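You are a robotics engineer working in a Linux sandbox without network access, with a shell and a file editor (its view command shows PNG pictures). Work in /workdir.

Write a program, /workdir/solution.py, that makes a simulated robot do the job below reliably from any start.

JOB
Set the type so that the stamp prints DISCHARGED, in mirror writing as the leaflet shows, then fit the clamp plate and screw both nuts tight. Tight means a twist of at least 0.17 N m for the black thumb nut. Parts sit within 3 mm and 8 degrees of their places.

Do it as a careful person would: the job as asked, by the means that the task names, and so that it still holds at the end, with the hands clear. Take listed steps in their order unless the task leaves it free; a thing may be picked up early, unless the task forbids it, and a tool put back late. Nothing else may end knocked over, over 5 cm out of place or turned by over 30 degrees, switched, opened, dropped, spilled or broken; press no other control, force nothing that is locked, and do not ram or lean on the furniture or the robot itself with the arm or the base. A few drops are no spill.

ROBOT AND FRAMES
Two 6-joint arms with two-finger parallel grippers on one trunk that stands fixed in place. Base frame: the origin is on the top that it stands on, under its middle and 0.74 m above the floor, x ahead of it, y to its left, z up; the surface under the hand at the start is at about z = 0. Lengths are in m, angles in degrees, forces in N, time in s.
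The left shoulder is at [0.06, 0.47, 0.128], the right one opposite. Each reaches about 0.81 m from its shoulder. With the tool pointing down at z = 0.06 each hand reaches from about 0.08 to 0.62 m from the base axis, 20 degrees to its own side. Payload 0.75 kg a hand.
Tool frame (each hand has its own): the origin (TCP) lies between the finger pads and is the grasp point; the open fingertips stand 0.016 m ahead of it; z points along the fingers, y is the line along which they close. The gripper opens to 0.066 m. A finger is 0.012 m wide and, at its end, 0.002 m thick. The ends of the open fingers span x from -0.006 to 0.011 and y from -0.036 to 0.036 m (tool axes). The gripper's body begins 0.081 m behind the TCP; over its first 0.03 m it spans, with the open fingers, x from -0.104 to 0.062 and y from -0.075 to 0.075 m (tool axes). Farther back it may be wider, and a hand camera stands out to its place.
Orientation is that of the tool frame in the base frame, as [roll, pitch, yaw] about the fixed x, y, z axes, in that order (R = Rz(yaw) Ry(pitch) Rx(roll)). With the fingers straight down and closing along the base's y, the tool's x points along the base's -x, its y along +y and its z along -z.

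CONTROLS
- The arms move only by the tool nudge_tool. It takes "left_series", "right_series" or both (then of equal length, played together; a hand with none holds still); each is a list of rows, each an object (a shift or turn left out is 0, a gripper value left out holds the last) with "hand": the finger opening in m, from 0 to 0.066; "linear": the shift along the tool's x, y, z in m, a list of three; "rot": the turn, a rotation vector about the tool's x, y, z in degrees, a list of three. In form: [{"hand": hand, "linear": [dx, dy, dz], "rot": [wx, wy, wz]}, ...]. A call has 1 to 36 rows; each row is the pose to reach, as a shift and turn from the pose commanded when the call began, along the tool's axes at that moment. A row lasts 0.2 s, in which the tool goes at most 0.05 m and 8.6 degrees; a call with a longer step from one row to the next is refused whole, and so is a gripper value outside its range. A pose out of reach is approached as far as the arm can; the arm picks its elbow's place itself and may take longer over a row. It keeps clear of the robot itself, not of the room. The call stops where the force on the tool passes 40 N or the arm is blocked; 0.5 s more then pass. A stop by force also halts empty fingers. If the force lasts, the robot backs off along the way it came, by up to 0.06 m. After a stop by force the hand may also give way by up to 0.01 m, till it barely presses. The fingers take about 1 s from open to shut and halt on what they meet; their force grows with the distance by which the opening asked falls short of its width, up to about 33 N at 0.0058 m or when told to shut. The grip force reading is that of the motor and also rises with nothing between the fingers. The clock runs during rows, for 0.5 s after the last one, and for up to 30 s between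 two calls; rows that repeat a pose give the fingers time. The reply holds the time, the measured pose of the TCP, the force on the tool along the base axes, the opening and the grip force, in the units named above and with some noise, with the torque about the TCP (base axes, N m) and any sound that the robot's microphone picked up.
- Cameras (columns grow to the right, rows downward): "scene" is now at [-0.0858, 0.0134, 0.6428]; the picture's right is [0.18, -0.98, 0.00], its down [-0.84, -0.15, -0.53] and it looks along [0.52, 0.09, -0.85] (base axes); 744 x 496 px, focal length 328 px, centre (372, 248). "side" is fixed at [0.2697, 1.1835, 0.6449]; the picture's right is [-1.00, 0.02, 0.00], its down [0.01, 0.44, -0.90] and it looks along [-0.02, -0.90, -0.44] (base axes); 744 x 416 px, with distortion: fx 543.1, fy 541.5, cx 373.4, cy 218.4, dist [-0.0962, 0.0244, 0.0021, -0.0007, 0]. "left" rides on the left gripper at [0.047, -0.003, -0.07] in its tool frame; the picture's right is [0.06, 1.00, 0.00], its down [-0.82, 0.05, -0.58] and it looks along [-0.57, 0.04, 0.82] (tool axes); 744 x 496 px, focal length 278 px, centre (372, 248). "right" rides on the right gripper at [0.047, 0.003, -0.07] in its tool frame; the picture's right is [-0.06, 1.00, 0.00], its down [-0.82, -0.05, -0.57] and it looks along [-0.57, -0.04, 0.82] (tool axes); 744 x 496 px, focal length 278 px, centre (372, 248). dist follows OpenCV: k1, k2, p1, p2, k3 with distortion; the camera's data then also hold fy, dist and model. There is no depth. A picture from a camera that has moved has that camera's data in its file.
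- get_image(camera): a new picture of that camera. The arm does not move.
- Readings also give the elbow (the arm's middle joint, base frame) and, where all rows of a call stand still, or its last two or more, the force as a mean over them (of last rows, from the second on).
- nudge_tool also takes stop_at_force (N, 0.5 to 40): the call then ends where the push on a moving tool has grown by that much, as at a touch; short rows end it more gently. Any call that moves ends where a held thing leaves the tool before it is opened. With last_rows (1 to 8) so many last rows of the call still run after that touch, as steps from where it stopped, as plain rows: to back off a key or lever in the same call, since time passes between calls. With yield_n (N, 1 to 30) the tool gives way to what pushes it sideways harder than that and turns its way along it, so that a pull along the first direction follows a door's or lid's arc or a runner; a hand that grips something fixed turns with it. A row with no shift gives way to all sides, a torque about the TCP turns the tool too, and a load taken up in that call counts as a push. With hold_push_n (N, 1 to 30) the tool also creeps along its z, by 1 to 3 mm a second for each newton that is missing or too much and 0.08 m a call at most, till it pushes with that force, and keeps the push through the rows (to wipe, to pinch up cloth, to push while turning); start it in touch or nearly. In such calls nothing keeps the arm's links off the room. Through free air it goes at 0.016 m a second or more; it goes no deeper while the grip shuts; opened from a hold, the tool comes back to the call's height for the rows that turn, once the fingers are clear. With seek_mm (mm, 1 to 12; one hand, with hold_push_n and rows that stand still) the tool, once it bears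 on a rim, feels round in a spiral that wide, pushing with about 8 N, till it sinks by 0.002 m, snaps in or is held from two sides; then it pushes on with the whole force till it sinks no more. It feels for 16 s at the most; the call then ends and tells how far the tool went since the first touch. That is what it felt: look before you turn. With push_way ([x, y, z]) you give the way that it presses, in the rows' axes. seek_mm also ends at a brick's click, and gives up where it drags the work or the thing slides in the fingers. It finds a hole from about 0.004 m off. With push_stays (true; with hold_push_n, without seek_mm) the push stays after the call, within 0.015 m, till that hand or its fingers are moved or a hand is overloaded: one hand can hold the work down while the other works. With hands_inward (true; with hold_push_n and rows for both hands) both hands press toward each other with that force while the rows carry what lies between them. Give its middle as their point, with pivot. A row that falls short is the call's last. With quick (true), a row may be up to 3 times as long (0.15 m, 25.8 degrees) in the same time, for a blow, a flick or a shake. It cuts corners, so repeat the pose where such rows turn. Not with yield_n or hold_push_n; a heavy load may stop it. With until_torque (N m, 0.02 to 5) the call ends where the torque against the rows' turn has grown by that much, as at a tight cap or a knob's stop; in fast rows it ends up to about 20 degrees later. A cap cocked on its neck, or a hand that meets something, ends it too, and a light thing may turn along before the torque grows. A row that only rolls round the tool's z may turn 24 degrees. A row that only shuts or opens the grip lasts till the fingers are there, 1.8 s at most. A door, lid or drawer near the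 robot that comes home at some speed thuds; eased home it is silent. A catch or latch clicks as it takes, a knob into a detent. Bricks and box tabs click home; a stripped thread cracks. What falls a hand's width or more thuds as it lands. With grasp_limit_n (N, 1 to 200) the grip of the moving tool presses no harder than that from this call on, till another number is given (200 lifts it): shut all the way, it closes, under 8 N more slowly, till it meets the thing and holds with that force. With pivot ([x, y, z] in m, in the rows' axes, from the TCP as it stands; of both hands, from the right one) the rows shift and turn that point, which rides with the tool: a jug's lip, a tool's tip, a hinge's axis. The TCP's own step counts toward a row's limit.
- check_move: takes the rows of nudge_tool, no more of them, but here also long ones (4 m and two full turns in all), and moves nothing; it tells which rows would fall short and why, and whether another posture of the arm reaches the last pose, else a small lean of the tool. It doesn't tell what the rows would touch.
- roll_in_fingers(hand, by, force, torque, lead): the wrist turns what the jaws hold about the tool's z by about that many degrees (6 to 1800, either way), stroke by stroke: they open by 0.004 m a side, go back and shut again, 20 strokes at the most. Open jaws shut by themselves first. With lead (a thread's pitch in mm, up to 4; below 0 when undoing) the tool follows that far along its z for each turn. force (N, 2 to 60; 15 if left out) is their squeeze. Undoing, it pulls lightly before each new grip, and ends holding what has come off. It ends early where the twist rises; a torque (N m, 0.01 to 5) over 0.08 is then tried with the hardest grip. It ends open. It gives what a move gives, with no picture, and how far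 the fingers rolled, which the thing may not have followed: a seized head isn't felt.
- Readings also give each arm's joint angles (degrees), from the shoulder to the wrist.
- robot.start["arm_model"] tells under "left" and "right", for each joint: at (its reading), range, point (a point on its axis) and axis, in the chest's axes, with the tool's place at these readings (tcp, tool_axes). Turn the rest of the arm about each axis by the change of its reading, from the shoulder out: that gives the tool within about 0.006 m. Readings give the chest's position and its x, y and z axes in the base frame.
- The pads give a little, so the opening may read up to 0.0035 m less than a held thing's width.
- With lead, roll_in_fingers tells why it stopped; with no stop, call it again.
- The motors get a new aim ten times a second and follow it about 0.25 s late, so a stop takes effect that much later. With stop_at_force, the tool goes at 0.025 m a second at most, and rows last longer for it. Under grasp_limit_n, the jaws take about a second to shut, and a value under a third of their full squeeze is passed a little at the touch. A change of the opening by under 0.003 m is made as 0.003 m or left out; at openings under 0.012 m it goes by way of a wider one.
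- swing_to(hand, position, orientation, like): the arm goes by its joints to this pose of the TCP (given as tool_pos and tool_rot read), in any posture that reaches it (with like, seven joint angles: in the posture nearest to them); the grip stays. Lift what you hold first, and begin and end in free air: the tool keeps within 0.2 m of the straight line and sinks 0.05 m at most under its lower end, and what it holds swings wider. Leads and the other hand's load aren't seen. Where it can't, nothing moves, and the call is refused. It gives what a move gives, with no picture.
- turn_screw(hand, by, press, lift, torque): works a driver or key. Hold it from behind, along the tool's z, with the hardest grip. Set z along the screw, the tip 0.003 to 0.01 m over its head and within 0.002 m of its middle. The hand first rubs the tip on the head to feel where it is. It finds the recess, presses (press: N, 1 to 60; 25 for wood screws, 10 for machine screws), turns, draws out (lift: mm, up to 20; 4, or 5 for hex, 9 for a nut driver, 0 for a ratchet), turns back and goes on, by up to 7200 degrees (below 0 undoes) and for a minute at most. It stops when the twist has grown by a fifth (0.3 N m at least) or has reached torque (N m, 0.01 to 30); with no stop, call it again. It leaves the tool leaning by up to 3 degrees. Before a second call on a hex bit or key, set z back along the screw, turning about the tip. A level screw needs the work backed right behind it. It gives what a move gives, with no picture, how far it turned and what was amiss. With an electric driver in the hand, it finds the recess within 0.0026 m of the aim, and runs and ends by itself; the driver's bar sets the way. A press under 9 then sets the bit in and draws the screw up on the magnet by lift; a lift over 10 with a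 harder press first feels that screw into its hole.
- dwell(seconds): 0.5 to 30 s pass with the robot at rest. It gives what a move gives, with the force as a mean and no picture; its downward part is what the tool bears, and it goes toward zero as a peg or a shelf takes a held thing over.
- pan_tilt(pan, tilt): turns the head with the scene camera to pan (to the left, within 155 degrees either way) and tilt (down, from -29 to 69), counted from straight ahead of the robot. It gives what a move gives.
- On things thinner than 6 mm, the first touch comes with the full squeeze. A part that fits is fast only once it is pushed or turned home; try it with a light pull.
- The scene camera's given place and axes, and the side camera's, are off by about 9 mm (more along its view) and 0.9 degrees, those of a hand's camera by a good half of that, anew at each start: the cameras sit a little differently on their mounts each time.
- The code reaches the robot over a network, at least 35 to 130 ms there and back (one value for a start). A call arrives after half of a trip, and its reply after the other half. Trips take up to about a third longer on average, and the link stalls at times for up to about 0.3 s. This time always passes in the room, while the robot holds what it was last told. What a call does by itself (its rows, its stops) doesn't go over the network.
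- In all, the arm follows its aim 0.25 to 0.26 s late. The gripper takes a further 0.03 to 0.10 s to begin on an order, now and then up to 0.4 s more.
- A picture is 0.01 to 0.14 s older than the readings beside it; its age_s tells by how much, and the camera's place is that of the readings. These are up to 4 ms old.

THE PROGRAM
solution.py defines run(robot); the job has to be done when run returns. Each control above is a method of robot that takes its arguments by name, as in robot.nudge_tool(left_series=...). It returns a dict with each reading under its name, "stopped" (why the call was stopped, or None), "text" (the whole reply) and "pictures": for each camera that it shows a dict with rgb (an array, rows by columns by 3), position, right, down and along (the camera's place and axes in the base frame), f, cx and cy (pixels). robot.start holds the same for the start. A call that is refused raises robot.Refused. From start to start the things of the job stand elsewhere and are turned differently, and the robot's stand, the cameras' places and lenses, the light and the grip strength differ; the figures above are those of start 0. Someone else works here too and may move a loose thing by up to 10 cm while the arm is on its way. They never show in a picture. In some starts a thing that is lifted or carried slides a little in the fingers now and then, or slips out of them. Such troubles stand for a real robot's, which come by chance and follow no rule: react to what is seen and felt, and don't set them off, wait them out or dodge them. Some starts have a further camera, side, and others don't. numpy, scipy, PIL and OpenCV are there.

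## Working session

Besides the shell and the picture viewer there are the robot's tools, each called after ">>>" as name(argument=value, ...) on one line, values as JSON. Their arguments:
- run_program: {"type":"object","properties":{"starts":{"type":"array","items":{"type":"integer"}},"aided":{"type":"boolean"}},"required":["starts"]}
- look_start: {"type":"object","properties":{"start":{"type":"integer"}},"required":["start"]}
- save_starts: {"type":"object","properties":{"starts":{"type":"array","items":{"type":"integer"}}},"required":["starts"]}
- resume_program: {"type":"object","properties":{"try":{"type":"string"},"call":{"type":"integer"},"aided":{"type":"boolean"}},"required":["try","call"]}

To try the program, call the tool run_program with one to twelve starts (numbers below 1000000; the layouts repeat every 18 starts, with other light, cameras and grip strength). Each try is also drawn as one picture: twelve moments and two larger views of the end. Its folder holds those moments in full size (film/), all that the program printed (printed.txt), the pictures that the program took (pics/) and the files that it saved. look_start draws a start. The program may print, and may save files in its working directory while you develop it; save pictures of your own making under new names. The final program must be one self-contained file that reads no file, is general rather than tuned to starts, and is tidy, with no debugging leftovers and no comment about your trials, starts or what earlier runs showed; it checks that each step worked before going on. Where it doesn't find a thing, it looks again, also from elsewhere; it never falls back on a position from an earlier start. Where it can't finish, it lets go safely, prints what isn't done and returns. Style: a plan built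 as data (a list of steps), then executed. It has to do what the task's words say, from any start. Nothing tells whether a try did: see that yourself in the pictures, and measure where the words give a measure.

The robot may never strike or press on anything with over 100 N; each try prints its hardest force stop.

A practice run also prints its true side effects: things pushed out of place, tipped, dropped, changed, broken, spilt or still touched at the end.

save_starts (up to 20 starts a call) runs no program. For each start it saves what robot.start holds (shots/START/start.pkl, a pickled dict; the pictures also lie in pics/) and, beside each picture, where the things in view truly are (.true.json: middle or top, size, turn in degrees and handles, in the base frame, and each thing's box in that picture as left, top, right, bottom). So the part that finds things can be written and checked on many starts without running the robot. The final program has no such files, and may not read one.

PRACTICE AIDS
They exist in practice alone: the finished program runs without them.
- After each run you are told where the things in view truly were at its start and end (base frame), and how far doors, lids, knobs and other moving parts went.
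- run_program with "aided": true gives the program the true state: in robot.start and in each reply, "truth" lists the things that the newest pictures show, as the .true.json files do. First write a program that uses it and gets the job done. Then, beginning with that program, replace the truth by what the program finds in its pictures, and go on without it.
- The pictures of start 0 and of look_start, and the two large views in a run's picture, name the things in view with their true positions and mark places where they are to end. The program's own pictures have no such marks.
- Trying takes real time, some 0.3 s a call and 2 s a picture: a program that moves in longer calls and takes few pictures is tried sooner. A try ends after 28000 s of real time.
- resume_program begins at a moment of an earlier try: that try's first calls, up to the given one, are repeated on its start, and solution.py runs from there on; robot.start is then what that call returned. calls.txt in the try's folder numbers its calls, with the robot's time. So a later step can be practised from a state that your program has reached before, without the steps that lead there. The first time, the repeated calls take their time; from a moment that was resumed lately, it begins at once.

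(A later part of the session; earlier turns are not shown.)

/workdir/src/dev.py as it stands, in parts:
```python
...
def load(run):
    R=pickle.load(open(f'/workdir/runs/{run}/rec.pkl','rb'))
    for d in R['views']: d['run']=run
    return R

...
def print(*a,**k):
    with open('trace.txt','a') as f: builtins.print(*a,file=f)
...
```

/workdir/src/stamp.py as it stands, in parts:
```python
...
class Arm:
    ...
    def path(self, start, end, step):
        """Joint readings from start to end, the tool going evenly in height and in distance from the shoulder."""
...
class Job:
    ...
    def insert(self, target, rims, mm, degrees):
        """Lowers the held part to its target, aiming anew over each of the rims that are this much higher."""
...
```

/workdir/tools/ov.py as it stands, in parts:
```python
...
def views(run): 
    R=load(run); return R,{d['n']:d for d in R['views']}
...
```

```bash
cd /workdir && cat parts/g_run.py src/dev.py src/wrapper.py tools/ed.py tools/ov.py tools/harness.py tools/build.py; ls tools
```

```text
def plan():
    """The job as a list of (what it does, method, arguments)."""
    return [("find the board", Job.clear_view, ()),
            *[(f"calibrate the {side} arm", Job.calibrate, (side,)) for side in SIDES],
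            ("find the parts", Job.survey, ()),
            *[(f"set letter {index + 1}, {letter}", Job.set_letter, (index,)) for index, letter in enumerate(WORD)],
            ("check the type", Job.check_type, ()),
            ("fit the clamp plate", Job.fit_plate, ()),
            ("start the right nut", Job.start_nut, (-1,)),
            ("tighten the right nut", Job.tighten_nut, (-1,)),
            ("start the left nut", Job.start_nut, (1,)),
            ("tighten the left nut", Job.tighten_nut, (1,)),
            ("take the hands clear", Job.park, ())]


def attempt(job, name, *actions):
    """Whether the actions went through. A trouble is printed."""
    try:
        for action in actions:
            action()
        return True
    except (Failed, job.robot.Refused) as trouble:
        print(f"{name}: {trouble}")
        return False


def execute(job, steps, attempts=7):
    for number, (name, method, arguments) in enumerate(steps):
        step = functools.partial(method, job, *arguments)
        if not (attempt(job, name, step) or any(attempt(job, name, job.recover, step) for _ in range(attempts - 1))):
            any(attempt(job, "let go", job.let_be, job.park) for _ in range(3))
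            print("Not done:", "; ".join(name for name, _, _ in steps[number:]))
            return


def run(robot):
    execute(Job(robot), plan())
import os,resource,pickle,time,sys,traceback,cv2,numpy as np
import stamp
np.set_printoptions(precision=2,suppress=True,linewidth=190)
class Rec:
    def __init__(s,robot):
        s._r=robot; s.start=robot.start; s.Refused=robot.Refused; s.n=0; s.log=[]; s.truth={}; s.views={}; s.tag=''
    def __getattr__(s,name):
        f=getattr(s._r,name)
        def call(**kw):
            s.n+=1
            r=f(**kw)
            if name=='get_image': s.last_truth=r.get('truth')
            s.log.append((s.n,name,{k:v for k,v in kw.items() if 'series' not in k},{k:v for k,v in r.items() if k not in('pictures','truth')}))
            return r
        return call
REC=None
_snap=stamp.Arm.snap
def meta(v):
    d={k:x for k,x in v.__dict__.items() if k not in('gradient','edge_maps','layers','rgb','free')}
    d['free']=cv2.imencode('.png',v.free)[1]; return d
def snap(a):
    v=_snap(a); v.side=a.side; v.n=a.robot.n; v.tag=a.robot.tag; v.truth=a.robot.last_truth
    os.makedirs('views',exist_ok=True); cv2.imwrite(f'views/{v.n}.png',v.rgb,[cv2.IMWRITE_PNG_COMPRESSION,1])
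    a.robot.views[v.n]=meta(v); return v
stamp.Arm.snap=snap
_place=stamp.Arm.place
def place(a,v,*x,**k):
    r=_place(a,v,*x,**k); job=a.robot.job; v.mount=a.mount
    v.grip=job.grip and (job.grip.part.kind,job.grip.part.letter,job.grip.held)
    a.robot.views[v.n]=meta(v); return r
stamp.Arm.place=place
def dump(rec,**extra):
    pickle.dump(dict(views=list(rec.views.values()),log=rec.log,**extra),open('rec.pkl','wb'))
def view_of(d):
    rgb=cv2.imdecode(d['rgb'],-1) if 'rgb' in d else cv2.imread(f"/workdir/runs/{d['run']}/views/{d['n']}.png")
    v=stamp.View(rgb,d['focal'],d['pose']); v.free=cv2.imdecode(d['free'],-1)
    for k in d:
        if k not in('rgb','free'): setattr(v,k,d[k])
    return v
def load(run):
    R=pickle.load(open(f'/workdir/runs/{run}/rec.pkl','rb'))
    for d in R['views']: d['run']=run
    return R

def truths(R):
    out={}
    for th in [d['truth'] for d in R['views']]+[R['scene']['truth']]:
        for t in th or []:
            if 'slug' in t['name'] or 'nut' in t['name']:
                p=np.array(t['centre'])*1e3-R['H']; n=t['name'].split()[1].upper() if 'slug' in t['name'] else 'nut'
                if abs(p[1])<500: out[n,round(p[0]/8),round(p[1]/8)]=(n,p,t['yaw']+90,t['tilt'])
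    L=[]
    for o in out.values():
        if all(np.linalg.norm(o[1]-l[1])>5 for l in L): L.append(o)
    return L

# ---- tracing
def brief(x):
    if isinstance(x,stamp.Part): return f"<{x.kind} {x.letter} {x.middle.round(1)} hd{stamp.heading(x.pose):.0f} ln{stamp.lean(x.pose):.0f} s{x.score:.2f}>"
    if isinstance(x,stamp.Grip): return f"<grip {x.arm.side} ax{x.axis} op{x.opening} {brief(x.part)} held {tw(x.held)}>"
    if isinstance(x,stamp.Arm): return x.side
    if isinstance(x,stamp.View): return f"<view n{x.n} s{getattr(x,'score',0):.2f}>"
    if isinstance(x,np.ndarray) and x.shape==(4,4): return f"P{x[:3,3].round(1)}h{stamp.heading(x):.0f}l{stamp.lean(x):.0f}"
    if isinstance(x,(list,tuple)): return '['+' '.join(brief(y) for y in x)+']'
    if isinstance(x,(float,np.floating)): return f'{x:.2f}'
    return str(x)[:60]
def tw(p):
    t=stamp.log6(p); return np.r_[t[:3],np.degrees(t[3:])].round(1)
DEPTH=[0]
import builtins
def print(*a,**k):
    with open('trace.txt','a') as f: builtins.print(*a,file=f)
def loud(*a):
    print('!!',*a); builtins.print(*a)
stamp.print=loud
def trace(cls,name,after=None,before=True):
    f=getattr(cls,name)
    def g(s,*a,**k):
        rob=s.robot; t0=time.process_time()
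        if before: print(' '*DEPTH[0]+f"[{rob.n}] {name} "+' '.join(brief(x) for x in a))
        DEPTH[0]+=1; old=rob.tag; rob.tag=name
        try: r=f(s,*a,**k)
        finally: DEPTH[0]-=1; rob.tag=old
        if after: print(' '*DEPTH[0]+f"[{rob.n}] {name} -> {after(s,r,*a)}"+(f" cpu{time.process_time()-t0:.0f}" if time.process_time()-t0>3 else ''))
        return r
    g.__name__=name; setattr(cls,name,g)
def instrument():
    J=stamp.Job; A=stamp.Arm
    trace(J,'calibrate',lambda s,r,side:f"off {np.degrees(s.arms[side].offsets).round(1)} n{len(s.arms[side].sightings)}",False)
    trace(J,'survey',lambda s,r:'\n    '+'\n    '.join(brief(p) for p in s.parts if not p.fitted),False)
    pass
    trace(J,'fetch',lambda s,r,*a:brief(r)); trace(J,'take',lambda s,r,g:f'{tw(g.held)} s{g.part.score:.2f}'); trace(J,'put_down'); trace(J,'recover')
    trace(J,'see_resting',lambda s,r,p,v:brief(p)+brief(v[-1]),False)
    hd=lambda s:f"{tw(s.grip.held)} s{s.grip.part.score:.2f} w{s.grip.arm.opening:.1f} "
    trace(J,'still_held',lambda s,r,v:f"{r} "+hd(s)+brief(v),False); trace(J,'study_held',lambda s,r:hd(s),False)
    trace(A,'seek',lambda s,r,*a:f"{s.tool[:3,3].round(1)} "+s.reply['text'][-250:].replace('\n',' | '),False)
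    trace(A,'twist',lambda s,r,*a:f"{a[0]:.0f} {r and r[:60]} j7 {np.degrees(s.q[5]):.1f} Mz{s.reply[s.side+'_moment'][2]} F{s.force.round(1)} {s.tool[:3,3].round(1)} w{s.opening:.1f}",False)
    trace(J,'see_holder',lambda s,r,v:tw(r),False)
    trace(A,'lower',lambda s,r,*a:f"{r:.1f} {'STOP' if s.reply['stopped'] else ''} F{s.force.round(1)} err{(s.tool[:3,3]-a[0][:3,3]).round(1)}",False)
    trace(A,'settle',lambda s,r,*a:f"{r} {tw(inv(a[0])@s.tool)}",False)
    _ss=J.see_seated
    def ss(s,part,seat,views):
        seen=stamp.fit_resting(part.at(seat),views,0.7,2); r=_ss(s,part,seat,views)
        print(' '*DEPTH[0]+f"[{s.robot.n}] seated {r} s{seen.score:.2f} {tw(inv(seat)@seen.pose)}"); return r
    J.see_seated=ss
    trace(A,'touch',lambda s,r,*a:f"{r:.1f}",False)
    _rl=stamp.read_letter
    def rl(views,x,y,z):
        r=_rl(views,x,y,z)
        if sys._getframe(1).f_code.co_name=='first_misprint': print(f"   read {r[1]} m{r[2]:.2f} l{r[3]:.2f} hd{stamp.heading(r[0]):.0f} {(r[0][:2,3]-(x,y)).round(1)}")
        return r
    stamp.read_letter=rl
    trace(A,'allows',lambda s,r,*a:r,False)
    for n in ('check_type','fit_plate','start_nut','tighten_nut','check_all'):
        if hasattr(J,n): trace(J,n,lambda s,r,*a:'ok')
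from numpy.linalg import inv,norm
def state(job):
    d={k:v for k,v in job.__dict__.items() if k!='robot'}; return d
_play=stamp.Arm.play
def play(a,aims,*x,**k):
    q0=a.q; aim0=a.aim; r=_play(a,aims,*x,**k)
    a.robot.plays.append((a.robot.n,a.side,a.robot.tag,q0,aim0,aims[-1],a.q,len(aims),r,a.lag.copy())); return r
stamp.Arm.play=play
def save_state(job):
    rob=job.robot; job.robot=None
    for a in job.arms.values(): a.robot=None; a.finger_sightings=[]; a.reply={k:v for k,v in a.reply.items() if k not in('pictures','truth')}
    pickle.dump(job,open(f'state_{rob.n}.pkl','wb'))
    job.robot=rob
    for a in job.arms.values(): a.robot=rob
def main(robot,steps=None,attempts=None,resume=None):
    instrument(); rob=Rec(robot); rob.plays=[]
    if resume:
        job=pickle.load(open('/workdir/runs/%s/state_%d.pkl'%resume,'rb')); job.robot=rob; rob.n=resume[1]
        for a in job.arms.values(): a.robot=rob
        for p in job.parts: p.solid=stamp.SOLIDS[p.kind]
    else: job=stamp.Job(rob)
    rob.job=job
    def saving(name,f):
        def g(job,*a):
            if job.surveys: save_state(job); print(f"== [{rob.n}] {name} t={max(a.reply['t'] for a in job.arms.values()):.0f}")
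            return f(job,*a)
        return g
    steps=[(n,saving(n,getattr(stamp.Job,f.__name__)),a) for n,f,a in (steps or stamp.plan())]
    try: stamp.execute(job,steps,**({'attempts':attempts} if attempts else {}))
    except Exception: loud(traceback.format_exc()[-900:])
    finally: dump(rob,plays=rob.plays); save_state(job); print('cpu',round(time.process_time()),'rss',resource.getrusage(0).ru_maxrss//1024)
import sys; sys.path.insert(0,'/workdir/src')
import dev,stamp
def run(robot): dev.main(robot,stamp.plan(),4)
def sub(p,a,b):
    s=open(p).read(); assert s.count(a)==1,(p,a,s.count(a)); open(p,'w').write(s.replace(a,b))
def between(p,a,b,new):
    s=open(p).read(); i=s.index(a); j=s.index(b,i) if b else len(s); open(p,'w').write(s[:i]+new+s[j:])
A,B,C,D,E_,F,G=['/workdir/parts/'+n+'.py' for n in 'a_geometry b_vision c_arm d_find e_grips f_job g_run'.split()]
DEV='/workdir/src/dev.py'
import sys; sys.path[:0]=['/workdir/tools','/workdir/src']
from dev import *; from stamp import *; from plot import grid
from builtins import print
def T6(t): return exp6(np.r_[t[:3],np.radians(t[3:])])
def crop(v,centre,half=60,sc=4,gamma=0.6,items=(),label='',mask=True):
    c=np.round(centre).astype(int); x0,y0=c-half
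    im=cv2.copyMakeBorder(v.rgb,400,400,400,400,0)[y0+400:y0+400+2*half,x0+400:x0+400+2*half]
    im=((im/255.)**gamma*255).astype(np.uint8)[...,::-1]
    im=np.ascontiguousarray(cv2.resize(im,None,fx=sc,fy=sc,interpolation=cv2.INTER_CUBIC))
    if mask:
        f=cv2.copyMakeBorder(v.free,400,400,400,400,0)[y0+400:y0+400+2*half,x0+400:x0+400+2*half]
        f=cv2.resize(f,None,fx=sc,fy=sc,interpolation=cv2.INTER_NEAREST); im[cv2.morphologyEx(f,cv2.MORPH_GRADIENT,np.ones((2,2)))>0]=(255,0,255)
    for solid,pose,col in items:
        for p in v.edges(solid,pose)[1]: cv2.circle(im,tuple(np.round((p-(x0,y0)+.5)*sc-.5).astype(int)),1,col,-1)
    cv2.putText(im,label,(3,14),0,.5,(0,255,255),1)
    return im
def views(run): 
    R=load(run); return R,{d['n']:d for d in R['views']}
G,Rd,B=(0,255,0),(0,0,255),(255,128,0)
import sys,json,pickle,time; sys.path[:0]=['/workdir/src','/workdir/tools']
import numpy as np, stamp
from stamp import *
import dev
from builtins import print
class Fake:
    class Refused(Exception): pass
    def __init__(s,st): s.start=st
def layout(s):
    th={}
    for c in ['scene','left','right','side']:
        try: d=json.load(open(f'/workdir/shots/{s}/pics/000_{c}.true.json'))
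        except: continue
        for t in d['things']: th[(t['name'],tuple(t['centre']))]=t
    return list(th.values())
def make(s,seed=0):
    rng=np.random.default_rng(seed+s)
    st=pickle.load(open(f'/workdir/shots/{s}/start.pkl','rb')); job=Job(Fake(st)); T=layout(s)
    H=next(np.array(t['centre'])*(1e3,1e3,0) for t in T if 'holder' in t['name'])
    for a in job.arms.values():
        a.base=shift(*-H); a.offsets=np.radians(rng.normal(0,1.5,6))*(seed>0)
    for t in T:
        c=np.array(t['centre'])*1e3-H; g=10*(t['foot_top_z'][0]>0.005)
        if 'slug' in t['name']:
            L=t['name'].split()[1].upper()
            if t['tilt']<30: p=Part('slug',shift(c[0],c[1],t['foot_top_z'][0]*1e3)@turn(z=t['yaw']+90),L)
            else:
                rest=RESTS[0][1] if abs(t['tilt']-90)<4 else RESTS[1][1]
                p=Part('slug',shift(c[0],c[1],g)@turn(z=t['yaw']+90+180*(seed%2))@rest,None)
            p.true=L; job.parts.append(p)
        elif 'nut' in t['name']: job.parts.append(Part('nut',shift(c[0],c[1],t['foot_top_z'][0]*1e3)))
    job.parts.append(Part('plate',PLATE_HOME.copy()))
    for L,(x,y) in (('N',(45,-180)),('T',(-55,180))):
        if not any(p.letter==L for p in job.parts): job.parts.append(Part('slug',shift(x,y,10),L))
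    return job,H
LOG=[]
def pitch(t): return 180-lean(t)
def take(job,grip):
    job.grip=grip; t=grip.tool_for(grip.part.pose)
    LOG.append(f"{grip.arm.side[0]}{pitch(t):.0f}/{clearance(t,grip.opening,job.others(grip.part)):.0f}"+('' if grip.opening-grip.width==10 else 'n'))
def put_down(job,pose):
    p=job.grip.part; was=p.upright; p.pose=pose; job.grip=None; LOG.append('>' if was or not p.upright else '^')
    if p.upright and p.kind=='slug': p.letter=getattr(p,'true',p.letter)
def insert(job,target,*a): job.grip.part.pose=target
Job.take=take; Job.put_down=put_down; Job.insert=insert; Job.use=lambda j,a:a; Arm.allows=lambda a,*p:True
Job.let_go=lambda j:setattr(j,'grip',None); Job.look=lambda j,a:None; Job.see_seated=lambda *a:True
def start_nut(job,sign):
    nut=sorted(job.loose("nut"), key=lambda nut: -sign * nut.middle[1])[0]
    job.fetch(nut,[shift(0, sign * STUD_Y, STUD_TOP) @ turn(z=yaw) for yaw in range(0, 360, 20)])
    nut.pose,nut.fitted=nut_seat(sign),True; job.grip=None
    LOG.append(''.join(a.side[0] for a in job.arms.values() if a.reaches(round_nut(sign))).upper())
if __name__=='__main__':
  seed=int(sys.argv[1])
  for s in [int(a) for a in sys.argv[2:]] or range(18):
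    job,H=make(s,seed); out=f'{s:2d} {H[:2].round()} '; T0=time.process_time(); n=0
    for name,f,a in [(L,Job.set_letter,(i,)) for i,L in enumerate(WORD)]+[('P',Job.fit_plate,()),('n',start_nut,(-1,)),('n',start_nut,(1,))]:
        LOG.clear(); t0=time.process_time()
        try: f(job,*a)
        except Failed as e: LOG.append(f'FAIL({e})')
        dt=time.process_time()-t0; n+=sum('/' in l for l in LOG)
        out+=f"{name}:{''.join(LOG)}"+(f'({dt:.0f}s)' if dt>4 else '')+' '
    print(out,f'| {n} picks {time.process_time()-T0:.0f}s',flush=True)
import glob,sys
src=''.join(open(f).read() for f in sorted(glob.glob('/workdir/parts/*.py')))
open('/workdir/src/stamp.py','w').write(src)
if 'final' in sys.argv: open('/workdir/solution.py','w').write(src)
build.py
ed.py
harness.py
mont.py
ov.py
plot.py
```

```bash
cd /workdir && grep -h -n "study_held" runs/0*/trace.txt | wc -l; for r in runs/021_start*; do echo == $r; awk '/start the right nut/{f=1} f' $r/trace.txt | grep -v "settle\|allows\|see_holder" | cut -c1-170 | head -48; done 2>/dev/null | head -170
```

```text
9
== runs/021_start0
!! Not done: set letter 2, I; set letter 3, S; set letter 4, C; set letter 5, H; set letter 6, A; set letter 7, R; set letter 8, G; set letter 9, E; set letter 10, D; che
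cpu 92 rss 444
== runs/021_start11
!! Not done: set letter 9, E; set letter 10, D; check the type; fit the clamp plate; start the right nut; tighten the right nut; start the left nut; tighten the left nut;
cpu 100 rss 450
== runs/021_start13
!! Not done: set letter 3, S; set letter 4, C; set letter 5, H; set letter 6, A; set letter 7, R; set letter 8, G; set letter 9, E; set letter 10, D; check the type; fit 
cpu 94 rss 445
== runs/021_start4
== [648] start the right nut t=1032
[648] start_nut -1
 [648] fetch <nut None [   1.9 -183.    16.5] hd0 ln0 s0.77> [P[  0. -98.  95.]h0l0 P[  0. -98.  95.]h20l0 P[  0. -98.  95.]h40l0 P[  0. -98.  95.]h60l0 P[  0. -98.  95.]
  [651] take <grip right ax0 op34.0 <nut None [   1.9 -183.    16.5] hd0 ln0 s0.77> held [   0.     0.    18.7    0.  -179.7    0.4]>
   [654] see_resting -> <nut None [   2.3 -183.1   16.6] hd-0 ln0 s0.62><view n654 s0.73>
   [656] see_resting -> <nut None [   2.2 -183.1   16.7] hd-0 ln0 s0.58><view n656 s0.72>
   [659] lower -> -1.9  F[-0.1 -0.2  0.6] err[-0.5 -1.2 -1.9]
  [664] take -> [   0.6    0.    17.6    0.1 -179.9    0. ] s0.33
 [664] fetch -> P[  0. -98.  95.]h40l0
 [667] still_held -> True [  0.7   0.   17.5  -0.1 179.9   0. ] s0.29 w22.8 <view n667 s0.78>
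 [669] still_held -> True [  0.8   0.   17.5  -0.1 179.7   0. ] s0.28 w22.8 <view n669 s0.76>
  [678] lower -> 0.1  F[0.8 3.1 6.5] err[0.1 0.1 0.1]
 [678] touch -> -0.9
 [681] still_held -> True [  1.    0.   17.5  -0.1 179.5   0. ] s0.30 w22.8 <view n681 s0.79>
  [685] lower -> 0.1  F[1.7 1.4 5.9] err[-0.1 -0.1  0.1]
 [685] touch -> -0.9
 [688] still_held -> False [  1.    0.   17.5  -0.1 179.5   0. ] s0.30 w22.8 <view n688 s0.79>
 [694] study_held -> [ -0.6   0.2  16.3  -0.1 156.4   0.1] s0.43 w22.8 
!! start the right nut: a nut has turned in the fingers
[694] recover 
 [722] survey -> 
    <slug N [  45.  -180.1   23.9] hd-1 ln0 s0.98>
    <slug T [-55.4 180.1  23.9] hd-0 ln0 s0.95>
    <nut None [   3.7 -179.5   16.3] hd0 ln0 s0.76>
    <nut None [ 55.2 -77.8  16.4] hd-0 ln0 s0.68> cpu12
== [722] start the right nut t=1134
[722] start_nut -1
 [722] fetch <nut None [   3.7 -179.5   16.3] hd0 ln0 s0.76> [P[  0. -98.  95.]h0l0 P[  0. -98.  95.]h20l0 P[  0. -98.  95.]h40l0 P[  0. -98.  95.]h60l0 P[  0. -98.  95.]
  [725] take <grip right ax0 op34.0 <nut None [   3.7 -179.5   16.3] hd0 ln0 s0.76> held [ -0.    0.   18.7 -61.6 169.1  -0.3]>
   [728] see_resting -> <nut None [   4.  -179.5   16.5] hd-0 ln0 s0.54><view n728 s0.80>
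   [730] see_resting -> <nut None [   4.1 -179.6   16.6] hd-0 ln0 s0.49><view n730 s0.79>
   [731] lower -> 0.0  F[0.1 0.2 0.5] err[-0.7 -0.3  0. ]
  [734] take -> [ -0.9   0.   18.6 -61.2 169.1  -0.3] s0.28
 [734] fetch -> P[  0. -98.  95.]h0l0
 [737] still_held -> True [ -0.9  -0.   18.7 -61.2 169.1  -0.3] s0.28 w22.8 <view n737 s0.78>
 [739] still_held -> True [ -0.9   0.   18.7 -61.2 169.1  -0.3] s0.27 w22.8 <view n739 s0.78>
  [744] lower -> 0.1  F[0.  0.8 0.6] err[-0.2  0.6  0.1]
  [745] lower -> 1.4  F[0.7 2.9 0.3] err[-0.3  0.5  1.4]
  [746] lower -> 1.4  F[-0.8 -0.8  6.8] err[-0.3  0.7  1.4]
 [746] touch -> -2.6
 [747] twist -> 150 None j7 149.5 Mz0.05 F[1.  2.  1.2] [ -0.4 -97.7 110.8] w22.8
[748] start_nut -> ok
== [748] tighten the right nut t=1180
[748] tighten_nut -1
 [749] twist -> -150 None j7 -149.3 Mz0.01 F[-0.  -0.4 -0.2] [ -0.1 -99.9 104.7] w33.8
 [752] twist -> 150 None j7 149.5 Mz0.06 F[ 2.4  2.3 -0.7] [ -0.4 -98.3 104.8] w23.8
 [754] twist -> -150 None j7 -149.4 Mz0.01 F[1.6 2.6 0.2] [ -0.9 -98.6 105.9] w33.6
 [761] twist -> 150 None j7 149.6 Mz0.05 F[-1.9 -2.8  0.3] [  0.3 -97.8 104.6] w23.5
== runs/021_start8
== [639] start the right nut t=1022
[639] start_nut -1
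 [639] fetch <nut None [62.3  2.1 16.8] hd0 ln0 s0.72> [P[  0. -98.  95.]h0l0 P[  0. -98.  95.]h20l0 P[  0. -98.  95.]h40l0 P[  0. -98.  95.]h60l0 P[  0. -98.  95.]h80l0 
  [641] take <grip right ax0 op34.0 <nut None [62.3  2.1 16.8] hd0 ln0 s0.72> held [  0.    0.   18.7 179.9   0.   -0.1]>
   [645] see_resting -> <nut None [62.4  2.3 16.7] hd0 ln0 s0.70><view n645 s0.67>
   [647] see_resting -> <nut None [62.4  2.2 16.7] hd0 ln0 s0.62><view n647 s0.42>
   [649] lower -> -0.1  F[0.  0.4 0.6] err[ 1.1 -0.2 -0.1]
  [654] take -> [ -3.   -0.   21.2 180.    0.3   0.3] s0.48
 [654] fetch -> P[  0. -98.  95.]h-140l0
 [657] still_held -> True [ -2.9   0.   21.3 179.9   0.3   0.2] s0.33 w22.8 <view n657 s0.78>
 [659] still_held -> True [ -2.9   0.   21.3 179.9   0.3   0.1] s0.32 w22.8 <view n659 s0.79>
  [662] lower -> -0.1  F[0.3 0.4 0.6] err[-0.2 -0.  -0.1]
  [663] lower -> 1.4  F[ 0.7  0.8 -0.1] err[-0.2 -0.   1.4]
  [664] lower -> 1.7  F[ 0.2 -1.   7.2] err[-0.2 -0.   1.7]
 [664] touch -> -2.3
 [665] twist -> 150 None j7 149.4 Mz0.05 F[3.8 7.5 0.5] [ -0.8 -95.2 113.2] w22.8
[666] start_nut -> ok
== [666] tighten the right nut t=1064
[666] tighten_nut -1
 [667] twist -> -150 None j7 -149.5 Mz-0.04 F[-0.1 -0.6  0.4] [  -2.1 -101.8  107.8] w33.9
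 [670] twist -> 150 None j7 149.5 Mz0.02 F[ 0.3  0.1 -0.1] [ -0.2 -96.9 103.9] w23.7
 [672] twist -> -150 None j7 -149.2 Mz-0.05 F[-0.7 -2.3 -0.8] [ -0.9 -98.2 103.3] w33.6
 [677] twist -> 150 None j7 149.8 Mz0.01 F[ 1.   1.9 -0.1] [ -0.5 -97.7 105.5] w23.4
 [679] twist -> -150 None j7 -149.2 Mz-0.08 F[ 0.8  0.2 -0.9] [ -0.1 -98.2 106.7] w34.2
 [681] twist -> 150 None j7 149.3 Mz0.07 F[-0.  -1.  -0.7] [ -0.  -98.5 106.5] w23.4
 [683] twist -> -150 None j7 -149.4 Mz-0.05 F[ 1.   1.3 -1.1] [  0.3 -98.6 106.3] w34.5
 [690] twist -> 150 None j7 149.5 Mz0.08 F[ 0.2 -1.1  0.9] [  0.6 -97.7 105.1] w23.7
 [692] twist -> -150 None j7 -149.4 Mz0.02 F[-0.4  0.1 -0.2] [  0.3 -97.6 105.1] w33.6
 [694] twist -> 150 None j7 149.5 Mz0.07 F[-0.1 -2.7 -0.4] [  0.8 -98.3 105. ] w23.4
 [696] twist -> -150 None j7 -149.3 Mz-0.02 F[-0.1  0.  -0.9] [ -0.2 -98.7 104.8] w34.5
 [699] twist -> 150 None j7 149.6 Mz0.06 F[ 0.2 -0.2 -0.2] [  0.2 -98.1 104.5] w23.7
 [701] twist -> -150 None j7 -149.4 Mz0.01 F[ 0.2  1.1 -0.6] [  0.3 -97.4 104.4] w33.9
 [703] twist -> 150 stopped in row 32 (right hand): the torque grew by the amoun j7 104.0 Mz-0.11 F[-1.3  0.3 -0. ] [  0.  -97.7 104.2] w23.4
 [705] twist -> -35 None j7 -34.8 Mz-0.02 F[0.1 0.7 0.2] [  0.5 -97.8 104.2] w34.5
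 [708] twist -> 35 None j7 34.3 Mz0.14 F[-2.1 -4.4 -1.1] [ -2.3 -99.3 104.3] w22.8
 [710] twist -> -9 None j7 -8.5 Mz-0.01 F[-0.4 -0.6 -0.7] [ -1.2 -97.2 104.2] w33.9
 [714] twist -> 9 stopped in row 18 (right hand): the torque grew by the amoun j7 7.9 Mz0.03 F[-0.2 -0.2  4.4] [ -0.2 -98.4 105. ] w23.1
 [718] seated True s0.52 [ 0.5  0.8  0.4 -0.  -0.  -0. ]
[718] tighten_nut -> ok
== [718] start the left nut t=1268
[718] start_nut 1
 [718] fetch <nut None [-76.2 115.2  16.3] hd0 ln0 s0.70> [P[ 0. 98. 95.]h0l0 P[ 0. 98. 95.]h20l0 P[ 0. 98. 95.]h40l0 P[ 0. 98. 95.]h60l0 P[ 0. 98. 95.]h80l0 P[ 0. 98. 95
  [721] take <grip left ax0 op34.0 <nut None [-76.2 115.2  16.3] hd0 ln0 s0.70> held [   0.     0.    18.7    0.  -179.8    0.1]>
   [724] see_resting -> <nut None [-76.2 114.7  16.4] hd-0 ln0 s0.66><view n724 s0.77>
   [726] see_resting -> <nut None [-76.3 114.8  16.7] hd-0 ln0 s0.59><view n726 s0.73>
   [728] lower -> 1.8  F[-0.5  0.2  1.5] err[ 0.7 -2.1  1.8]
  [733] take -> [ -0.3   0.   18.5   0.2 179.6  -0.3] s0.36
 [733] fetch -> P[ 0. 98. 95.]h-80l0
== runs/021_start9
== [409] start the right nut t=646
[409] start_nut -1
 [409] fetch <nut None [ 127.3 -144.1   16.3] hd-0 ln0 s0.66> [P[  0. -98.  95.]h0l0 P[  0. -98.  95.]h20l0 P[  0. -98.  95.]h40l0 P[  0. -98.  95.]h60l0 P[  0. -98.  95.
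  [412] take <grip right ax0 op34.0 <nut None [ 127.3 -144.1   16.3] hd-0 ln0 s0.66> held [ -0.   -0.   18.7 -61.5 168.9   0.1]>
   [415] see_resting -> <nut None [ 127.5 -144.2   16.5] hd-0 ln0 s0.60><view n415 s0.81>
   [417] see_resting -> <nut None [ 127.5 -144.1   16.7] hd0 ln0 s0.53><view n417 s0.78>
   [418] lower -> 0.5  F[0.3 0.  0.6] err[ 0.2 -0.3  0.5]
  [421] take -> [ -0.1  -0.   18.6 -61.4 169.    0.1] s0.33
 [421] fetch -> P[  0. -98.  95.]h0l0
 [424] still_held -> True [ -0.1  -0.   18.6 -61.4 169.    0.1] s0.29 w22.9 <view n424 s0.78>
 [426] still_held -> True [ -0.1  -0.   18.7 -61.4 169.    0.1] s0.30 w22.9 <view n426 s0.80>
  [431] lower -> 0.3  F[-0.3  0.4  0.2] err[-0.  -0.2  0.3]
  [432] lower -> 0.1  F[ 0.7 -0.4  7.5] err[-0.3  0.   0.1]
 [432] touch -> -2.4
 [433] twist -> 150 None j7 149.6 Mz0.05 F[1.  0.8 0.8] [ -0.2 -98.  110.4] w22.9
[434] start_nut -> ok
== [434] tighten the right nut t=682
[434] tighten_nut -1
 [435] twist -> -150 None j7 -149.0 Mz-0.02 F[1.  0.5 1. ] [ -0.4 -99.9 107.6] w34.0
 [442] twist -> 150 None j7 149.4 Mz0.05 F[ 1.5  2.5 -0.7] [ -0.2 -97.5 105.7] w23.7
 [444] twist -> -150 None j7 -149.0 Mz-0.01 F[-0.2  0.8 -0.5] [ -0.6 -97.8 107.2] w33.7
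 [447] twist -> 150 None j7 149.5 Mz0.07 F[-0.4  0.2  0.1] [  0.2 -97.6 104.6] w23.3
 [449] twist -> -150 None j7 -149.6 Mz-0.06 F[-1.  -1.7 -0.3] [ -0.4 -99.2 104.3] w34.4
 [452] twist -> 150 None j7 149.4 Mz0.07 F[0.7 1.1 0.4] [  0.3 -98.4 105.6] w23.7
 [454] twist -> -150 None j7 -149.4 Mz-0.02 F[ 0.3 -0.1 -0.6] [ -0.6 -98.5 106.5] w34.4
 [457] twist -> 150 None j7 149.2 Mz0.04 F[ 0.1 -1.3  0. ] [ -0.4 -97.5 103.6] w23.7
 [459] twist -> -150 None j7 -148.9 Mz-0.01 F[-1.  -2.3 -0.1] [ -0.3 -97.5 103.6] w33.7
 [462] twist -> 150 None j7 149.1 Mz0.08 F[ 2.2  3.8 -0.6] [ -0.5 -97.4 106.7] w23.7
 [464] twist -> -150 None j7 -148.9 Mz0.0 F[ 0.1  0.9 -0.7] [ -0.5 -98.  106.6] w33.7
 [466] twist -> 150 None j7 149.4 Mz0.04 F[-0.1  0.7  0.3] [ -0.2 -98.2 106.6] w23.7
 [468] twist -> -150 None j7 -149.2 Mz0.01 F[-1.1  0.2 -1.2] [ -1.  -99.2 106.7] w33.7
 [472] twist -> 150 stopped in row 31 (right hand): the torque grew by the amoun j7 95.4 Mz-0.16 F[-0.   0.6 -0.1] [ -1.4 -97.6 104.3] w23.7
 [474] twist -> -35 None j7 -35.2 Mz-0.03 F[0.6 0.6 0.1] [ -1.8 -97.2 104.3] w34.4
 [480] twist -> 35 stopped in row 19 (right hand): the torque grew by the amoun j7 1.1 Mz0.01 F[-0.4  0.7 -0.3] [ -0.7 -99.1 105.4] w22.9
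 [482] twist -> -9 None j7 -8.9 Mz-0.04 F[-0.2 -1.4 -0.1] [ -1.1 -99.2 105.4] w34.0
 [490] twist -> 9 stopped in row 8 (right hand): the torque grew by the amount j7 -2.5 Mz-0.18 F[-0.3 -0.7  0.2] [ -0.2 -98.5 105.7] w22.9
 [494] seated True s0.48 [-0.1  0.2  0.2 -0.1  0.  -0. ]
[494] tighten_nut -> ok
== [494] start the left nut t=876
[494] start_nut 1
 [494] fetch <nut None [ 47.2 216.8  16.4] hd-0 ln0 s0.66> [P[ 0. 98. 95.]h0l0 P[ 0. 98. 95.]h20l0 P[ 0. 98. 95.]h40l0 P[ 0. 98. 95.]h60l0 P[ 0. 98. 95.]h80l0 P[ 0. 98. 9
  [497] take <grip left ax0 op34.0 <nut None [ 47.2 216.8  16.4] hd-0 ln0 s0.66> held [   0.     0.    18.7  115.6 -137.8   -0.1]>
   [500] see_resting -> <nut None [ 47.2 217.2  16.6] hd0 ln0 s0.62><view n500 s0.80>
   [502] see_resting -> <nut None [ 47.2 217.2  16.8] hd0 ln0 s0.53><view n502 s0.76>
   [503] lower -> 1.6  F[1.  0.1 0.9] err[ 0.6 -0.4  1.6]
  [507] take -> [  -1.1    0.    18.3 -115.6  137.6    0.1] s0.39
 [507] fetch -> P[ 0. 98. 95.]h180l0
 [510] still_held -> True [  -1.3    0.1   18.3 -115.6  137.6    0.1] s0.45 w22.9 <view n510 s0.70>
```

```bash
cd /workdir && cat > /tmp/q.py <<'E'
import sys; sys.path.insert(0,'/workdir/tools')
from ov import *
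R,V=views('021_start8')
for n,name,kw,r in R['log']:
    if 700<=n<=716 and name=='nudge_tool':
        print(n,kw,'j7',r['right_joint angles'][-1],'M',r['right_moment'],'F',r['right_wrist_force'],'w',r['right_gripper_width'],r['right_gripper_force'],(r['stopped'] or '')[:50])
print([r['text'] for n,name,kw,r in R['log'] if n==708][0])
print(set(k for n,name,kw,r in R['log'] for k in r))
E
python /tmp/q.py; awk '/tighten the left nut t/{f=1} f' runs/021_start8/trace.txt | grep -v settle | tail -14 | cut -c1-170;  awk '/start the right nut/{f=1} f' runs/021_start4/trace.txt | grep -v settle | grep -B2 -A3 "twist -> 35" | cut -c1-170
```

```text
700 {'grasp_limit_n': 200} j7 149.7 M [-0.02, 0.0, -0.01] F [-0.7, -1.0, -0.6] w 0.0339 0.1 
701 {} j7 -149.4 M [0.04, -0.04, 0.01] F [0.2, 1.1, -0.6] w 0.0339 0.0 
702 {'grasp_limit_n': 10} j7 -149.6 M [-0.02, 0.0, 0.01] F [0.1, -0.3, 0.2] w 0.0234 9.2 
703 {'until_torque': 0.06} j7 104.0 M [-0.07, 0.04, -0.11] F [-1.3, 0.3, 0.0] w 0.0234 10.5 stopped in row 32 (right hand): the torque grew by
704 {'grasp_limit_n': 200} j7 103.5 M [0.01, 0.02, 0.01] F [0.4, -0.3, 0.6] w 0.0345 0.1 
705 {} j7 -34.7 M [-0.01, -0.02, -0.02] F [0.1, 0.7, 0.2] w 0.0345 0.1 
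707 {'grasp_limit_n': 200} j7 -34.5 M [-0.06, 0.06, 0.07] F [0.9, -0.4, -0.1] w 0.0231 25.9 
708 {'until_torque': 0.26} j7 34.4 M [0.0, 0.01, 0.14] F [-2.1, -4.4, -1.1] w 0.0228 26.0 
709 {'grasp_limit_n': 200} j7 35.3 M [-0.03, 0.01, -0.04] F [0.6, -0.1, -0.7] w 0.0339 0.0 
710 {} j7 -8.5 M [-0.02, -0.04, -0.01] F [-0.4, -0.6, -0.7] w 0.0339 0.1 
711 {} j7 -8.8 M [0.02, -0.03, 0.01] F [0.8, 2.3, -0.4] w 0.0339 0.0 
712 {} j7 -8.5 M [0.02, 0.01, 0.02] F [0.1, -0.4, 0.1] w 0.0339 0.2 
713 {'grasp_limit_n': 200} j7 -8.2 M [0.07, 0.01, 0.07] F [0.1, 0.2, 0.2] w 0.0231 26.1 
714 {'until_torque': 0.2} j7 8.0 M [0.06, 0.04, 0.03] F [-0.2, -0.2, 4.4] w 0.0231 26.0 stopped in row 18 (right hand): the torque grew by
715 {'grasp_limit_n': 200} j7 8.0 M [0.01, 0.01, 0.01] F [0.3, -1.0, 0.1] w 0.0342 0.1 
716 {} j7 7.4 M [0.06, -0.04, -0.01] F [0.4, 0.2, -1.9] w 0.0342 0.1 
t: 1249.6
left_tool_pos: [0.2978, 0.4698, 0.2813]
left_tool_rot: [179.8, 0.3, 179.4]
left_wrist_force: [0.5, -0.4, 0.7]
left_moment: [0.0, 0.01, 0.02]
left_gripper_width: 0.066
left_gripper_force: 0.1
left_joint angles: [0.3, -22.2, 0.0, 102.1, -0.2, 99.9, -0.4]
left_elbow: [0.002, 0.47, 0.4281]
right_tool_pos: [0.2331, -0.1157, 0.1043]
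right_tool_rot: [-177.4, 3.4, -146.7]
right_wrist_force: [-2.1, -4.4, -1.1]
right_moment: [0.0, 0.01, 0.14]
right_gripper_width: 0.0228
right_gripper_force: 26.0
right_joint angles: [66.0, 9.8, 0.0, 101.7, -4.3, 67.1, 34.4]
right_elbow: [0.1051, -0.3699, 0.4131]
right joints allow a turn about the tool's z of: [140.0, -210.0]
chest position: [0.0, 0.0002, 0.128]
chest axes: [[1.0, 0.0, 0.0], [0.0, 1.0, 0.0], [0.0, 0.0, 1.0]]
head pan, tilt: [-0.1, 58.0]
{'right_gripper_width', 'stopped in row 32 (right hand)', 'left_joint angles', 'left_elbow', 'right_wrist_force', 'the right tool went since the first touch', 'left_gripper_width', 't', 'every row is in reach', 'stopped in row 18 (right hand)', 'the left tool went since the first touch', 'stopped in row 21 (left hand)', 'chest position', 'chest axes', 'right_tool_rot', 'left_tool_rot', 'right_elbow', "left joints allow a turn about the tool's z of", 'stopped in row 6 (left hand)', 'left_moment', 'stopped in row 36 (left hand)', 'heard', 'right_gripper_force', 'right_joint angles', 'left_gripper_force', 'stopped in row 34 (left hand)', "right joints allow a turn about the tool's z of", 'taken', 'left_mean force', 'text', 'right_tool_pos', 'stopped in row 3 (right hand)', 'left_tool_pos', 'head pan, tilt', 'left_wrist_force', 'right_moment', 'stopped in row 3 (left hand)', 'right_mean force', 'stopped', 'stopped in row 11 (left hand)'}
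 [777] twist -> -150 None j7 149.2 Mz-0.03 F[ 0.7  0.9 -1.2] [  0.7  98.3 104.8] w34.5
 [780] twist -> 150 None j7 -149.5 Mz0.01 F[ 0.3 -0.2 -0.8] [  0.1  97.9 104.5] w23.4
 [782] twist -> -150 None j7 149.2 Mz-0.03 F[ 0.3 -0.7 -1.1] [  0.4  97.4 104.6] w34.5
 [784] twist -> 150 None j7 -149.1 Mz0.04 F[-0.2  1.  -0.4] [ -0.1  98.3 104.4] w23.7
 [786] twist -> -150 None j7 149.2 Mz0.01 F[ 0.3 -1.6  0.5] [  0.2  97.5 104.6] w33.6
 [788] twist -> 150 stopped in row 34 (left hand): the torque grew by the amount j7 -114.6 Mz-0.14 F[-0.3 -1.   1. ] [  0.4  98.  104.7] w23.4
 [790] twist -> -35 None j7 34.4 Mz-0.04 F[-0.2  0.8 -0.1] [  0.2  98.3 104.9] w34.5
 [793] twist -> 35 stopped in row 21 (left hand): the torque grew by the amount j7 -2.9 Mz-0.07 F[-0.3 -0.   0.6] [ -0.1  99.4 105.3] w23.1
 [795] twist -> -9 None j7 8.9 Mz-0.04 F[-0.4  1.6 -1.1] [ -0.4  99.7 105.6] w33.9
 [799] twist -> 9 stopped in row 11 (left hand): the torque grew by the amount j7 -0.2 Mz-0.1 F[-0.5 -0.1 -0.3] [  0.1  98.5 105.4] w23.1
 [803] seated True s0.67 [ 0.5 -0.6  0.4 -0.  -0.  -0. ]
[803] tighten_nut -> ok
== [803] take the hands clear t=1515
cpu 109 rss 464
 [792] twist -> 150 stopped in row 30 (right hand): the torque grew by the amoun j7 92.0 Mz-0.09 F[-0.2  0.9  5.3] [ -1.5 -97.5 105.9] w23.5
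 [794] twist -> -35 None j7 -34.7 Mz-0.02 F[-0.7 -1.  -0.5] [ -1.3 -98.1 105.7] w33.6
 [801] twist -> 35 stopped in row 10 (right hand): the torque grew by the amoun j7 -18.4 Mz-0.07 F[-0.1  2.   5.1] [ -0.5 -98.7 104.9] w22.8
 [803] twist -> -9 None j7 -9.5 Mz0.01 F[-2.  -2.2 -0.2] [ -0.7 -98.9 105.5] w33.8
 [806] twist -> 9 stopped in row 3 (right hand): the torque grew by the amount j7 -7.6 Mz-0.22 F[0.9 2.5 4.8] [ -0.4 -98.2 104.8] w23.3
 [810] seated True s0.52 [-0.1  0.3  0.2 -0.  -0.  -0. ]
--
 [910] twist -> 150 stopped in row 31 (left hand): the torque grew by the amount j7 -95.4 Mz-0.09 F[-0.2 -1.1  0.1] [  0.4  98.7 106.9] w23.5
 [912] twist -> -35 None j7 35.0 Mz0.0 F[ 0.2 -0.8 -0.5] [ -0.   98.7 106.9] w34.3
 [918] twist -> 35 stopped in row 12 (left hand): the torque grew by the amount j7 13.4 Mz-0.16 F[-0.1  0.5  0.2] [ -0.1  98.  104.6] w23.0
 [920] twist -> -9 None j7 9.5 Mz0.02 F[ 0.2  0.  -0.1] [ -0.2  97.2 104.8] w34.1
 [927] twist -> 9 stopped in row 4 (left hand): the torque grew by the amount  j7 8.9 Mz-0.21 F[-0.1 -0.   0.3] [  0.2  97.6 104.7] w23.0
 [931] seated True s0.58 [-0.2 -0.3  0.   0.  -0.2  0. ]
```

```bash
cd /workdir && cat > /tmp/q.py <<'E'
import sys; sys.path.insert(0,'/workdir/tools')
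from ov import *
for run in ('021_start8','021_start4','021_start9','021_start13'):
  R,V=views(run)
  for n,name,kw,r in R['log']:
    if 'heard' in r: print(run,n,name,kw,r['heard'])
    if 'taken' in r and n<100: print(r['taken']); 
E
python /tmp/q.py | awk '!s[$0]++' | head -30; ls runs/021_start8; cat runs/021_start8/printed.txt; ls runs | tail -30
```

```text
021_start8 204 nudge_tool {} thud
021_start4 696 nudge_tool {'grasp_limit_n': 200} thud
021_start13 124 nudge_tool {} thud
calls.txt
film
film.png
pics
printed.txt
rec.pkl
solution.py
state_144.pkl
state_188.pkl
state_232.pkl
state_265.pkl
state_313.pkl
state_367.pkl
state_397.pkl
state_431.pkl
state_476.pkl
state_501.pkl
state_52.pkl
state_591.pkl
state_598.pkl
state_639.pkl
state_666.pkl
state_718.pkl
state_75.pkl
state_750.pkl
state_803.pkl
state_804.pkl
trace.txt
views
set letter 4, C: the left arm did not get through: stopped in row 36 (left hand): the held thing left the tool; the commanded pose is now the measured one
set letter 4, C: a slug is not where it was
011_start1
012_start1
012_start10
012_start11
012_start13
012_start16
012_start4
012_start8
013_start2
014_start2
014_start3
015_start2
016_start2
017_start2
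018_start9
019_start0
019_start1
019_start13
019_start3
019_start4
019_start9
020_start0
020_start5
020_start7
021_start0
021_start11
021_start13
021_start4
021_start8
021_start9
```

```bash
cd /workdir && cat > solution.py <<'E'
import numpy as np
def run(robot):
    side='right'
    def nut():
        r=robot.get_image(camera=side)
        t=[t for t in r['truth'] if 'nut' in t['name'] and t['centre'][2]>0.08]
        return (round(t[0]['yaw'],1),round(t[0]['centre'][2]*1e3,2)) if t else None
    def go(deg,n,hand=None,**k):
        rows=[{'rot':[0,0,deg*(i+1)/n]} for i in range(n)]
        if hand is not None: rows[0]['hand']=hand
        return robot.nudge_tool(**{side+'_series':rows},**k)
    def show(tag,r): print(tag,'j7',r[side+'_joint angles'][-1],'M',r[side+'_moment'],'F',r[side+'_wrist_force'],'w',r[side+'_gripper_width'],r.get('heard',''),nut())
    print(nut())
    for rep in range(2):
        for k in range(9): show(k,go(8,4))
        go(0,4,0.034); go(-72,9); show('regrip',go(0,4,0.0))
E
sed -n 705,709p runs/021_start8/calls.txt | cut -c1-200
```

```text
705 1234.5 s nudge_tool
706 1235.3 s swing_to
707 1236.9 s nudge_tool
708 1249.6 s nudge_tool
709 1251.2 s nudge_tool
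```

>>> resume_program(try="021_start8", call=707, aided=true)

```text
start 8: the program ran to its end; ended at 1274 s after 45 calls; force stops 0; side effects: st nut1 is still touched; picture: runs/022_start8/film.png
truly, at the start (base frame, m): letter d slug middle [0.406, -0.253, 0.01], turned 163.0 degrees; letter i slug middle [0.244, 0.325, 0.006], turned -59.0 degrees; letter s slug middle [0.322, -0.278, 0.025], turned -165.0 degrees; letter c slug middle [0.177, 0.296, 0.016], turned -104.0 degrees; letter h slug middle [0.261, 0.125, 0.025], turned -104.0 degrees; letter a slug middle [0.353, -0.293, 0.025], turned 24.0 degrees; letter r slug middle [0.34, 0.229, 0.025], turned 34.0 degrees; letter g slug middle [0.336, -0.16, 0.025], turned -124.0 degrees; letter e slug middle [0.249, 0.201, 0.025], turned -34.0 degrees; letter d slug middle [0.229, -0.272, 0.025], turned -91.0 degrees; brass clamp plate middle [0.345, -0.025, 0.021], turned -90.0 degrees; black thumb nut middle [0.159, 0.09, 0.016], turned -117.0 degrees; black thumb nut middle [0.297, -0.023, 0.016], turned -153.0 degrees; stamp holder middle [0.235, -0.025, 0.053], turned -90.0 degrees; letter t slug middle [0.18, 0.155, 0.025], turned -90.0 degrees; letter n slug middle [0.28, -0.205, 0.025], turned -90.0 degrees
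truly, at the end (base frame, m): letter d slug middle [0.235, 0.036, 0.087], turned -90.0 degrees; letter i slug middle [0.235, -0.072, 0.087], turned -90.0 degrees; letter s slug middle [0.235, -0.058, 0.087], turned 90.0 degrees; letter c slug middle [0.235, -0.044, 0.087], turned -90.0 degrees; letter h slug middle [0.235, -0.031, 0.087], turned 90.0 degrees; letter a slug middle [0.235, -0.017, 0.087], turned -90.0 degrees; letter r slug middle [0.235, -0.004, 0.087], turned -90.0 degrees; letter g slug middle [0.235, 0.009, 0.087], turned -90.0 degrees; letter e slug middle [0.235, 0.023, 0.087], turned -91.0 degrees; letter d slug middle [0.235, -0.085, 0.087], turned -90.0 degrees; brass clamp plate middle [0.236, -0.024, 0.084], turned -90.0 degrees; black thumb nut middle [0.159, 0.09, 0.016], turned -117.0 degrees; black thumb nut middle [0.235, -0.122, 0.093], turned 55.0 degrees; stamp holder middle [0.235, -0.024, 0.053], turned -90.0 degrees; letter n slug middle [0.28, -0.205, 0.025], turned -90.0 degrees; stamp board middle [0.255, -0.025, 0.032], turned -90.0 degrees
(69.0, 93.0)
0 j7 -27.0 M [-0.07, 0.04, 0.22] F [0.4, -1.3, -1.2] w 0.0231  (64.0, 93.0)
1 j7 -19.2 M [-0.06, 0.08, 0.27] F [-0.1, -1.2, -0.3] w 0.0228  (61.0, 93.0)
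2 j7 -11.1 M [0.02, 0.01, 0.18] F [0.1, 0.1, 0.5] w 0.0231  (60.0, 93.0)
3 j7 -3.2 M [0.01, -0.01, 0.22] F [-0.4, 0.6, 0.4] w 0.0231  (60.0, 93.0)
4 j7 4.2 M [-0.04, 0.01, 0.33] F [-0.9, -3.5, -1.0] w 0.0231  (57.0, 93.0)
5 j7 12.9 M [0.04, 0.02, 0.15] F [-0.5, -5.3, 0.8] w 0.0231  (57.0, 93.0)
6 j7 20.6 M [0.08, 0.1, 0.32] F [-3.8, -8.5, 5.4] w 0.0228  (57.0, 93.0)
7 j7 28.7 M [-0.12, 0.04, 0.24] F [-0.3, -1.4, 2.8] w 0.0228  (56.0, 93.0)
8 j7 36.8 M [0.03, 0.04, 0.23] F [-3.6, -5.9, 5.1] w 0.0228  (56.0, 93.0)
regrip j7 -34.5 M [0.07, -0.01, 0.02] F [0.4, 0.7, 0.1] w 0.0234  (56.0, 93.0)
0 j7 -27.0 M [-0.01, 0.02, 0.13] F [0.8, -0.2, 0.0] w 0.0231  (56.0, 93.0)
1 j7 -19.3 M [-0.02, 0.04, 0.23] F [-0.2, -0.1, 0.3] w 0.0231  (56.0, 93.0)
2 j7 -11.3 M [0.02, 0.04, 0.23] F [-0.1, 0.3, -0.2] w 0.0231  (56.0, 93.0)
3 j7 -3.0 M [0.04, 0.01, 0.14] F [0.3, 0.4, -2.7] w 0.0231  (56.0, 93.0)
4 j7 4.3 M [0.03, -0.03, 0.31] F [1.2, 0.2, -0.7] w 0.0231  (56.0, 93.0)
5 j7 12.9 M [-0.01, -0.03, 0.07] F [-1.4, -3.6, 0.1] w 0.0231  (55.0, 93.0)
6 j7 20.7 M [-0.05, 0.07, 0.28] F [-3.6, -5.0, 3.4] w 0.0228  (55.0, 93.0)
7 j7 29.0 M [0.07, 0.07, 0.24] F [-3.7, -7.6, 3.8] w 0.0222  (55.0, 93.0)
8 j7 36.6 M [0.05, -0.01, 0.28] F [-6.3, -8.8, 2.3] w 0.0216  (55.0, 93.0)
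regrip j7 -34.3 M [0.01, 0.01, 0.01] F [0.4, -1.4, 0.6] w 0.0234  (55.0, 93.0)
```

```bash
cd /workdir && cat > /tmp/q.py <<'E'
import sys,glob,pickle; sys.path.insert(0,'/workdir/tools')
import numpy as np
for f in sorted(glob.glob('/workdir/runs/0*/rec.pkl'))[-32:]:
    try: R=pickle.load(open(f,'rb'))
    except Exception as e: continue
    print(f.split('/')[-2],[max([r.get(s+'_gripper_force',0) for n,name,kw,r in R['log']]+[0]) for s in('left','right')],end='; ')
E
python /tmp/q.py
cat > solution.py <<'E'
import numpy as np
def run(robot):
    side='right'
    def nut():
        r=robot.get_image(camera=side)
        t=[t for t in r['truth'] if 'nut' in t['name'] and t['centre'][2]>0.08]
        return (round(t[0]['yaw'],1),t[0]['foot_top_z']) if t else None
    def go(deg,n,hand=None,**k):
        rows=[{'rot':[0,0,deg*(i+1)/n]} for i in range(n)]
        if hand is not None: rows[0]['hand']=hand
        return robot.nudge_tool(**{side+'_series':rows},**k)
    def show(tag,r): print(tag,'j7',r[side+'_joint angles'][-1],'Mz',r[side+'_moment'][2],r.get('heard',''),(r['stopped'] or '')[:18],nut())
    print(nut())
    for k in range(4): show('back',go(-8,4))
    for k in range(22): show(k,go(2.5,3))
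    for k in range(6): show('back',go(-2.5,3))
E
```

```text
006_start10 [0, 0]; 007_start0 [0, 0]; 007_start11 [0, 0]; 007_start4 [0, 0]; 008_start3 [25.5, 25.7]; 009_start3 [0.4, 0.2]; 010_start3 [0.2, 0.2]; 011_start1 [0.1, 0.1]; 012_start1 [0.2, 0.2]; 012_start10 [0.2, 0.2]; 012_start11 [0.2, 0.2]; 012_start13 [0.2, 0.2]; 012_start16 [0.2, 0.2]; 012_start4 [0.2, 0.2]; 012_start8 [0.2, 0.1]; 013_start2 [33.8, 33.5]; 014_start2 [33.8, 33.7]; 014_start3 [25.5, 25.6]; 015_start2 [33.4, 0.2]; 016_start2 [33.6, 33.4]; 017_start2 [33.6, 33.4]; 019_start1 [33.9, 33.5]; 019_start3 [25.7, 25.6]; 021_start0 [33.4, 33.6]; 021_start11 [30.6, 30.6]; 021_start13 [32.6, 32.5]; 021_start4 [33.7, 33.6]; 021_start8 [26.5, 27.1]; 021_start9 [23.9, 23.9]; 
```

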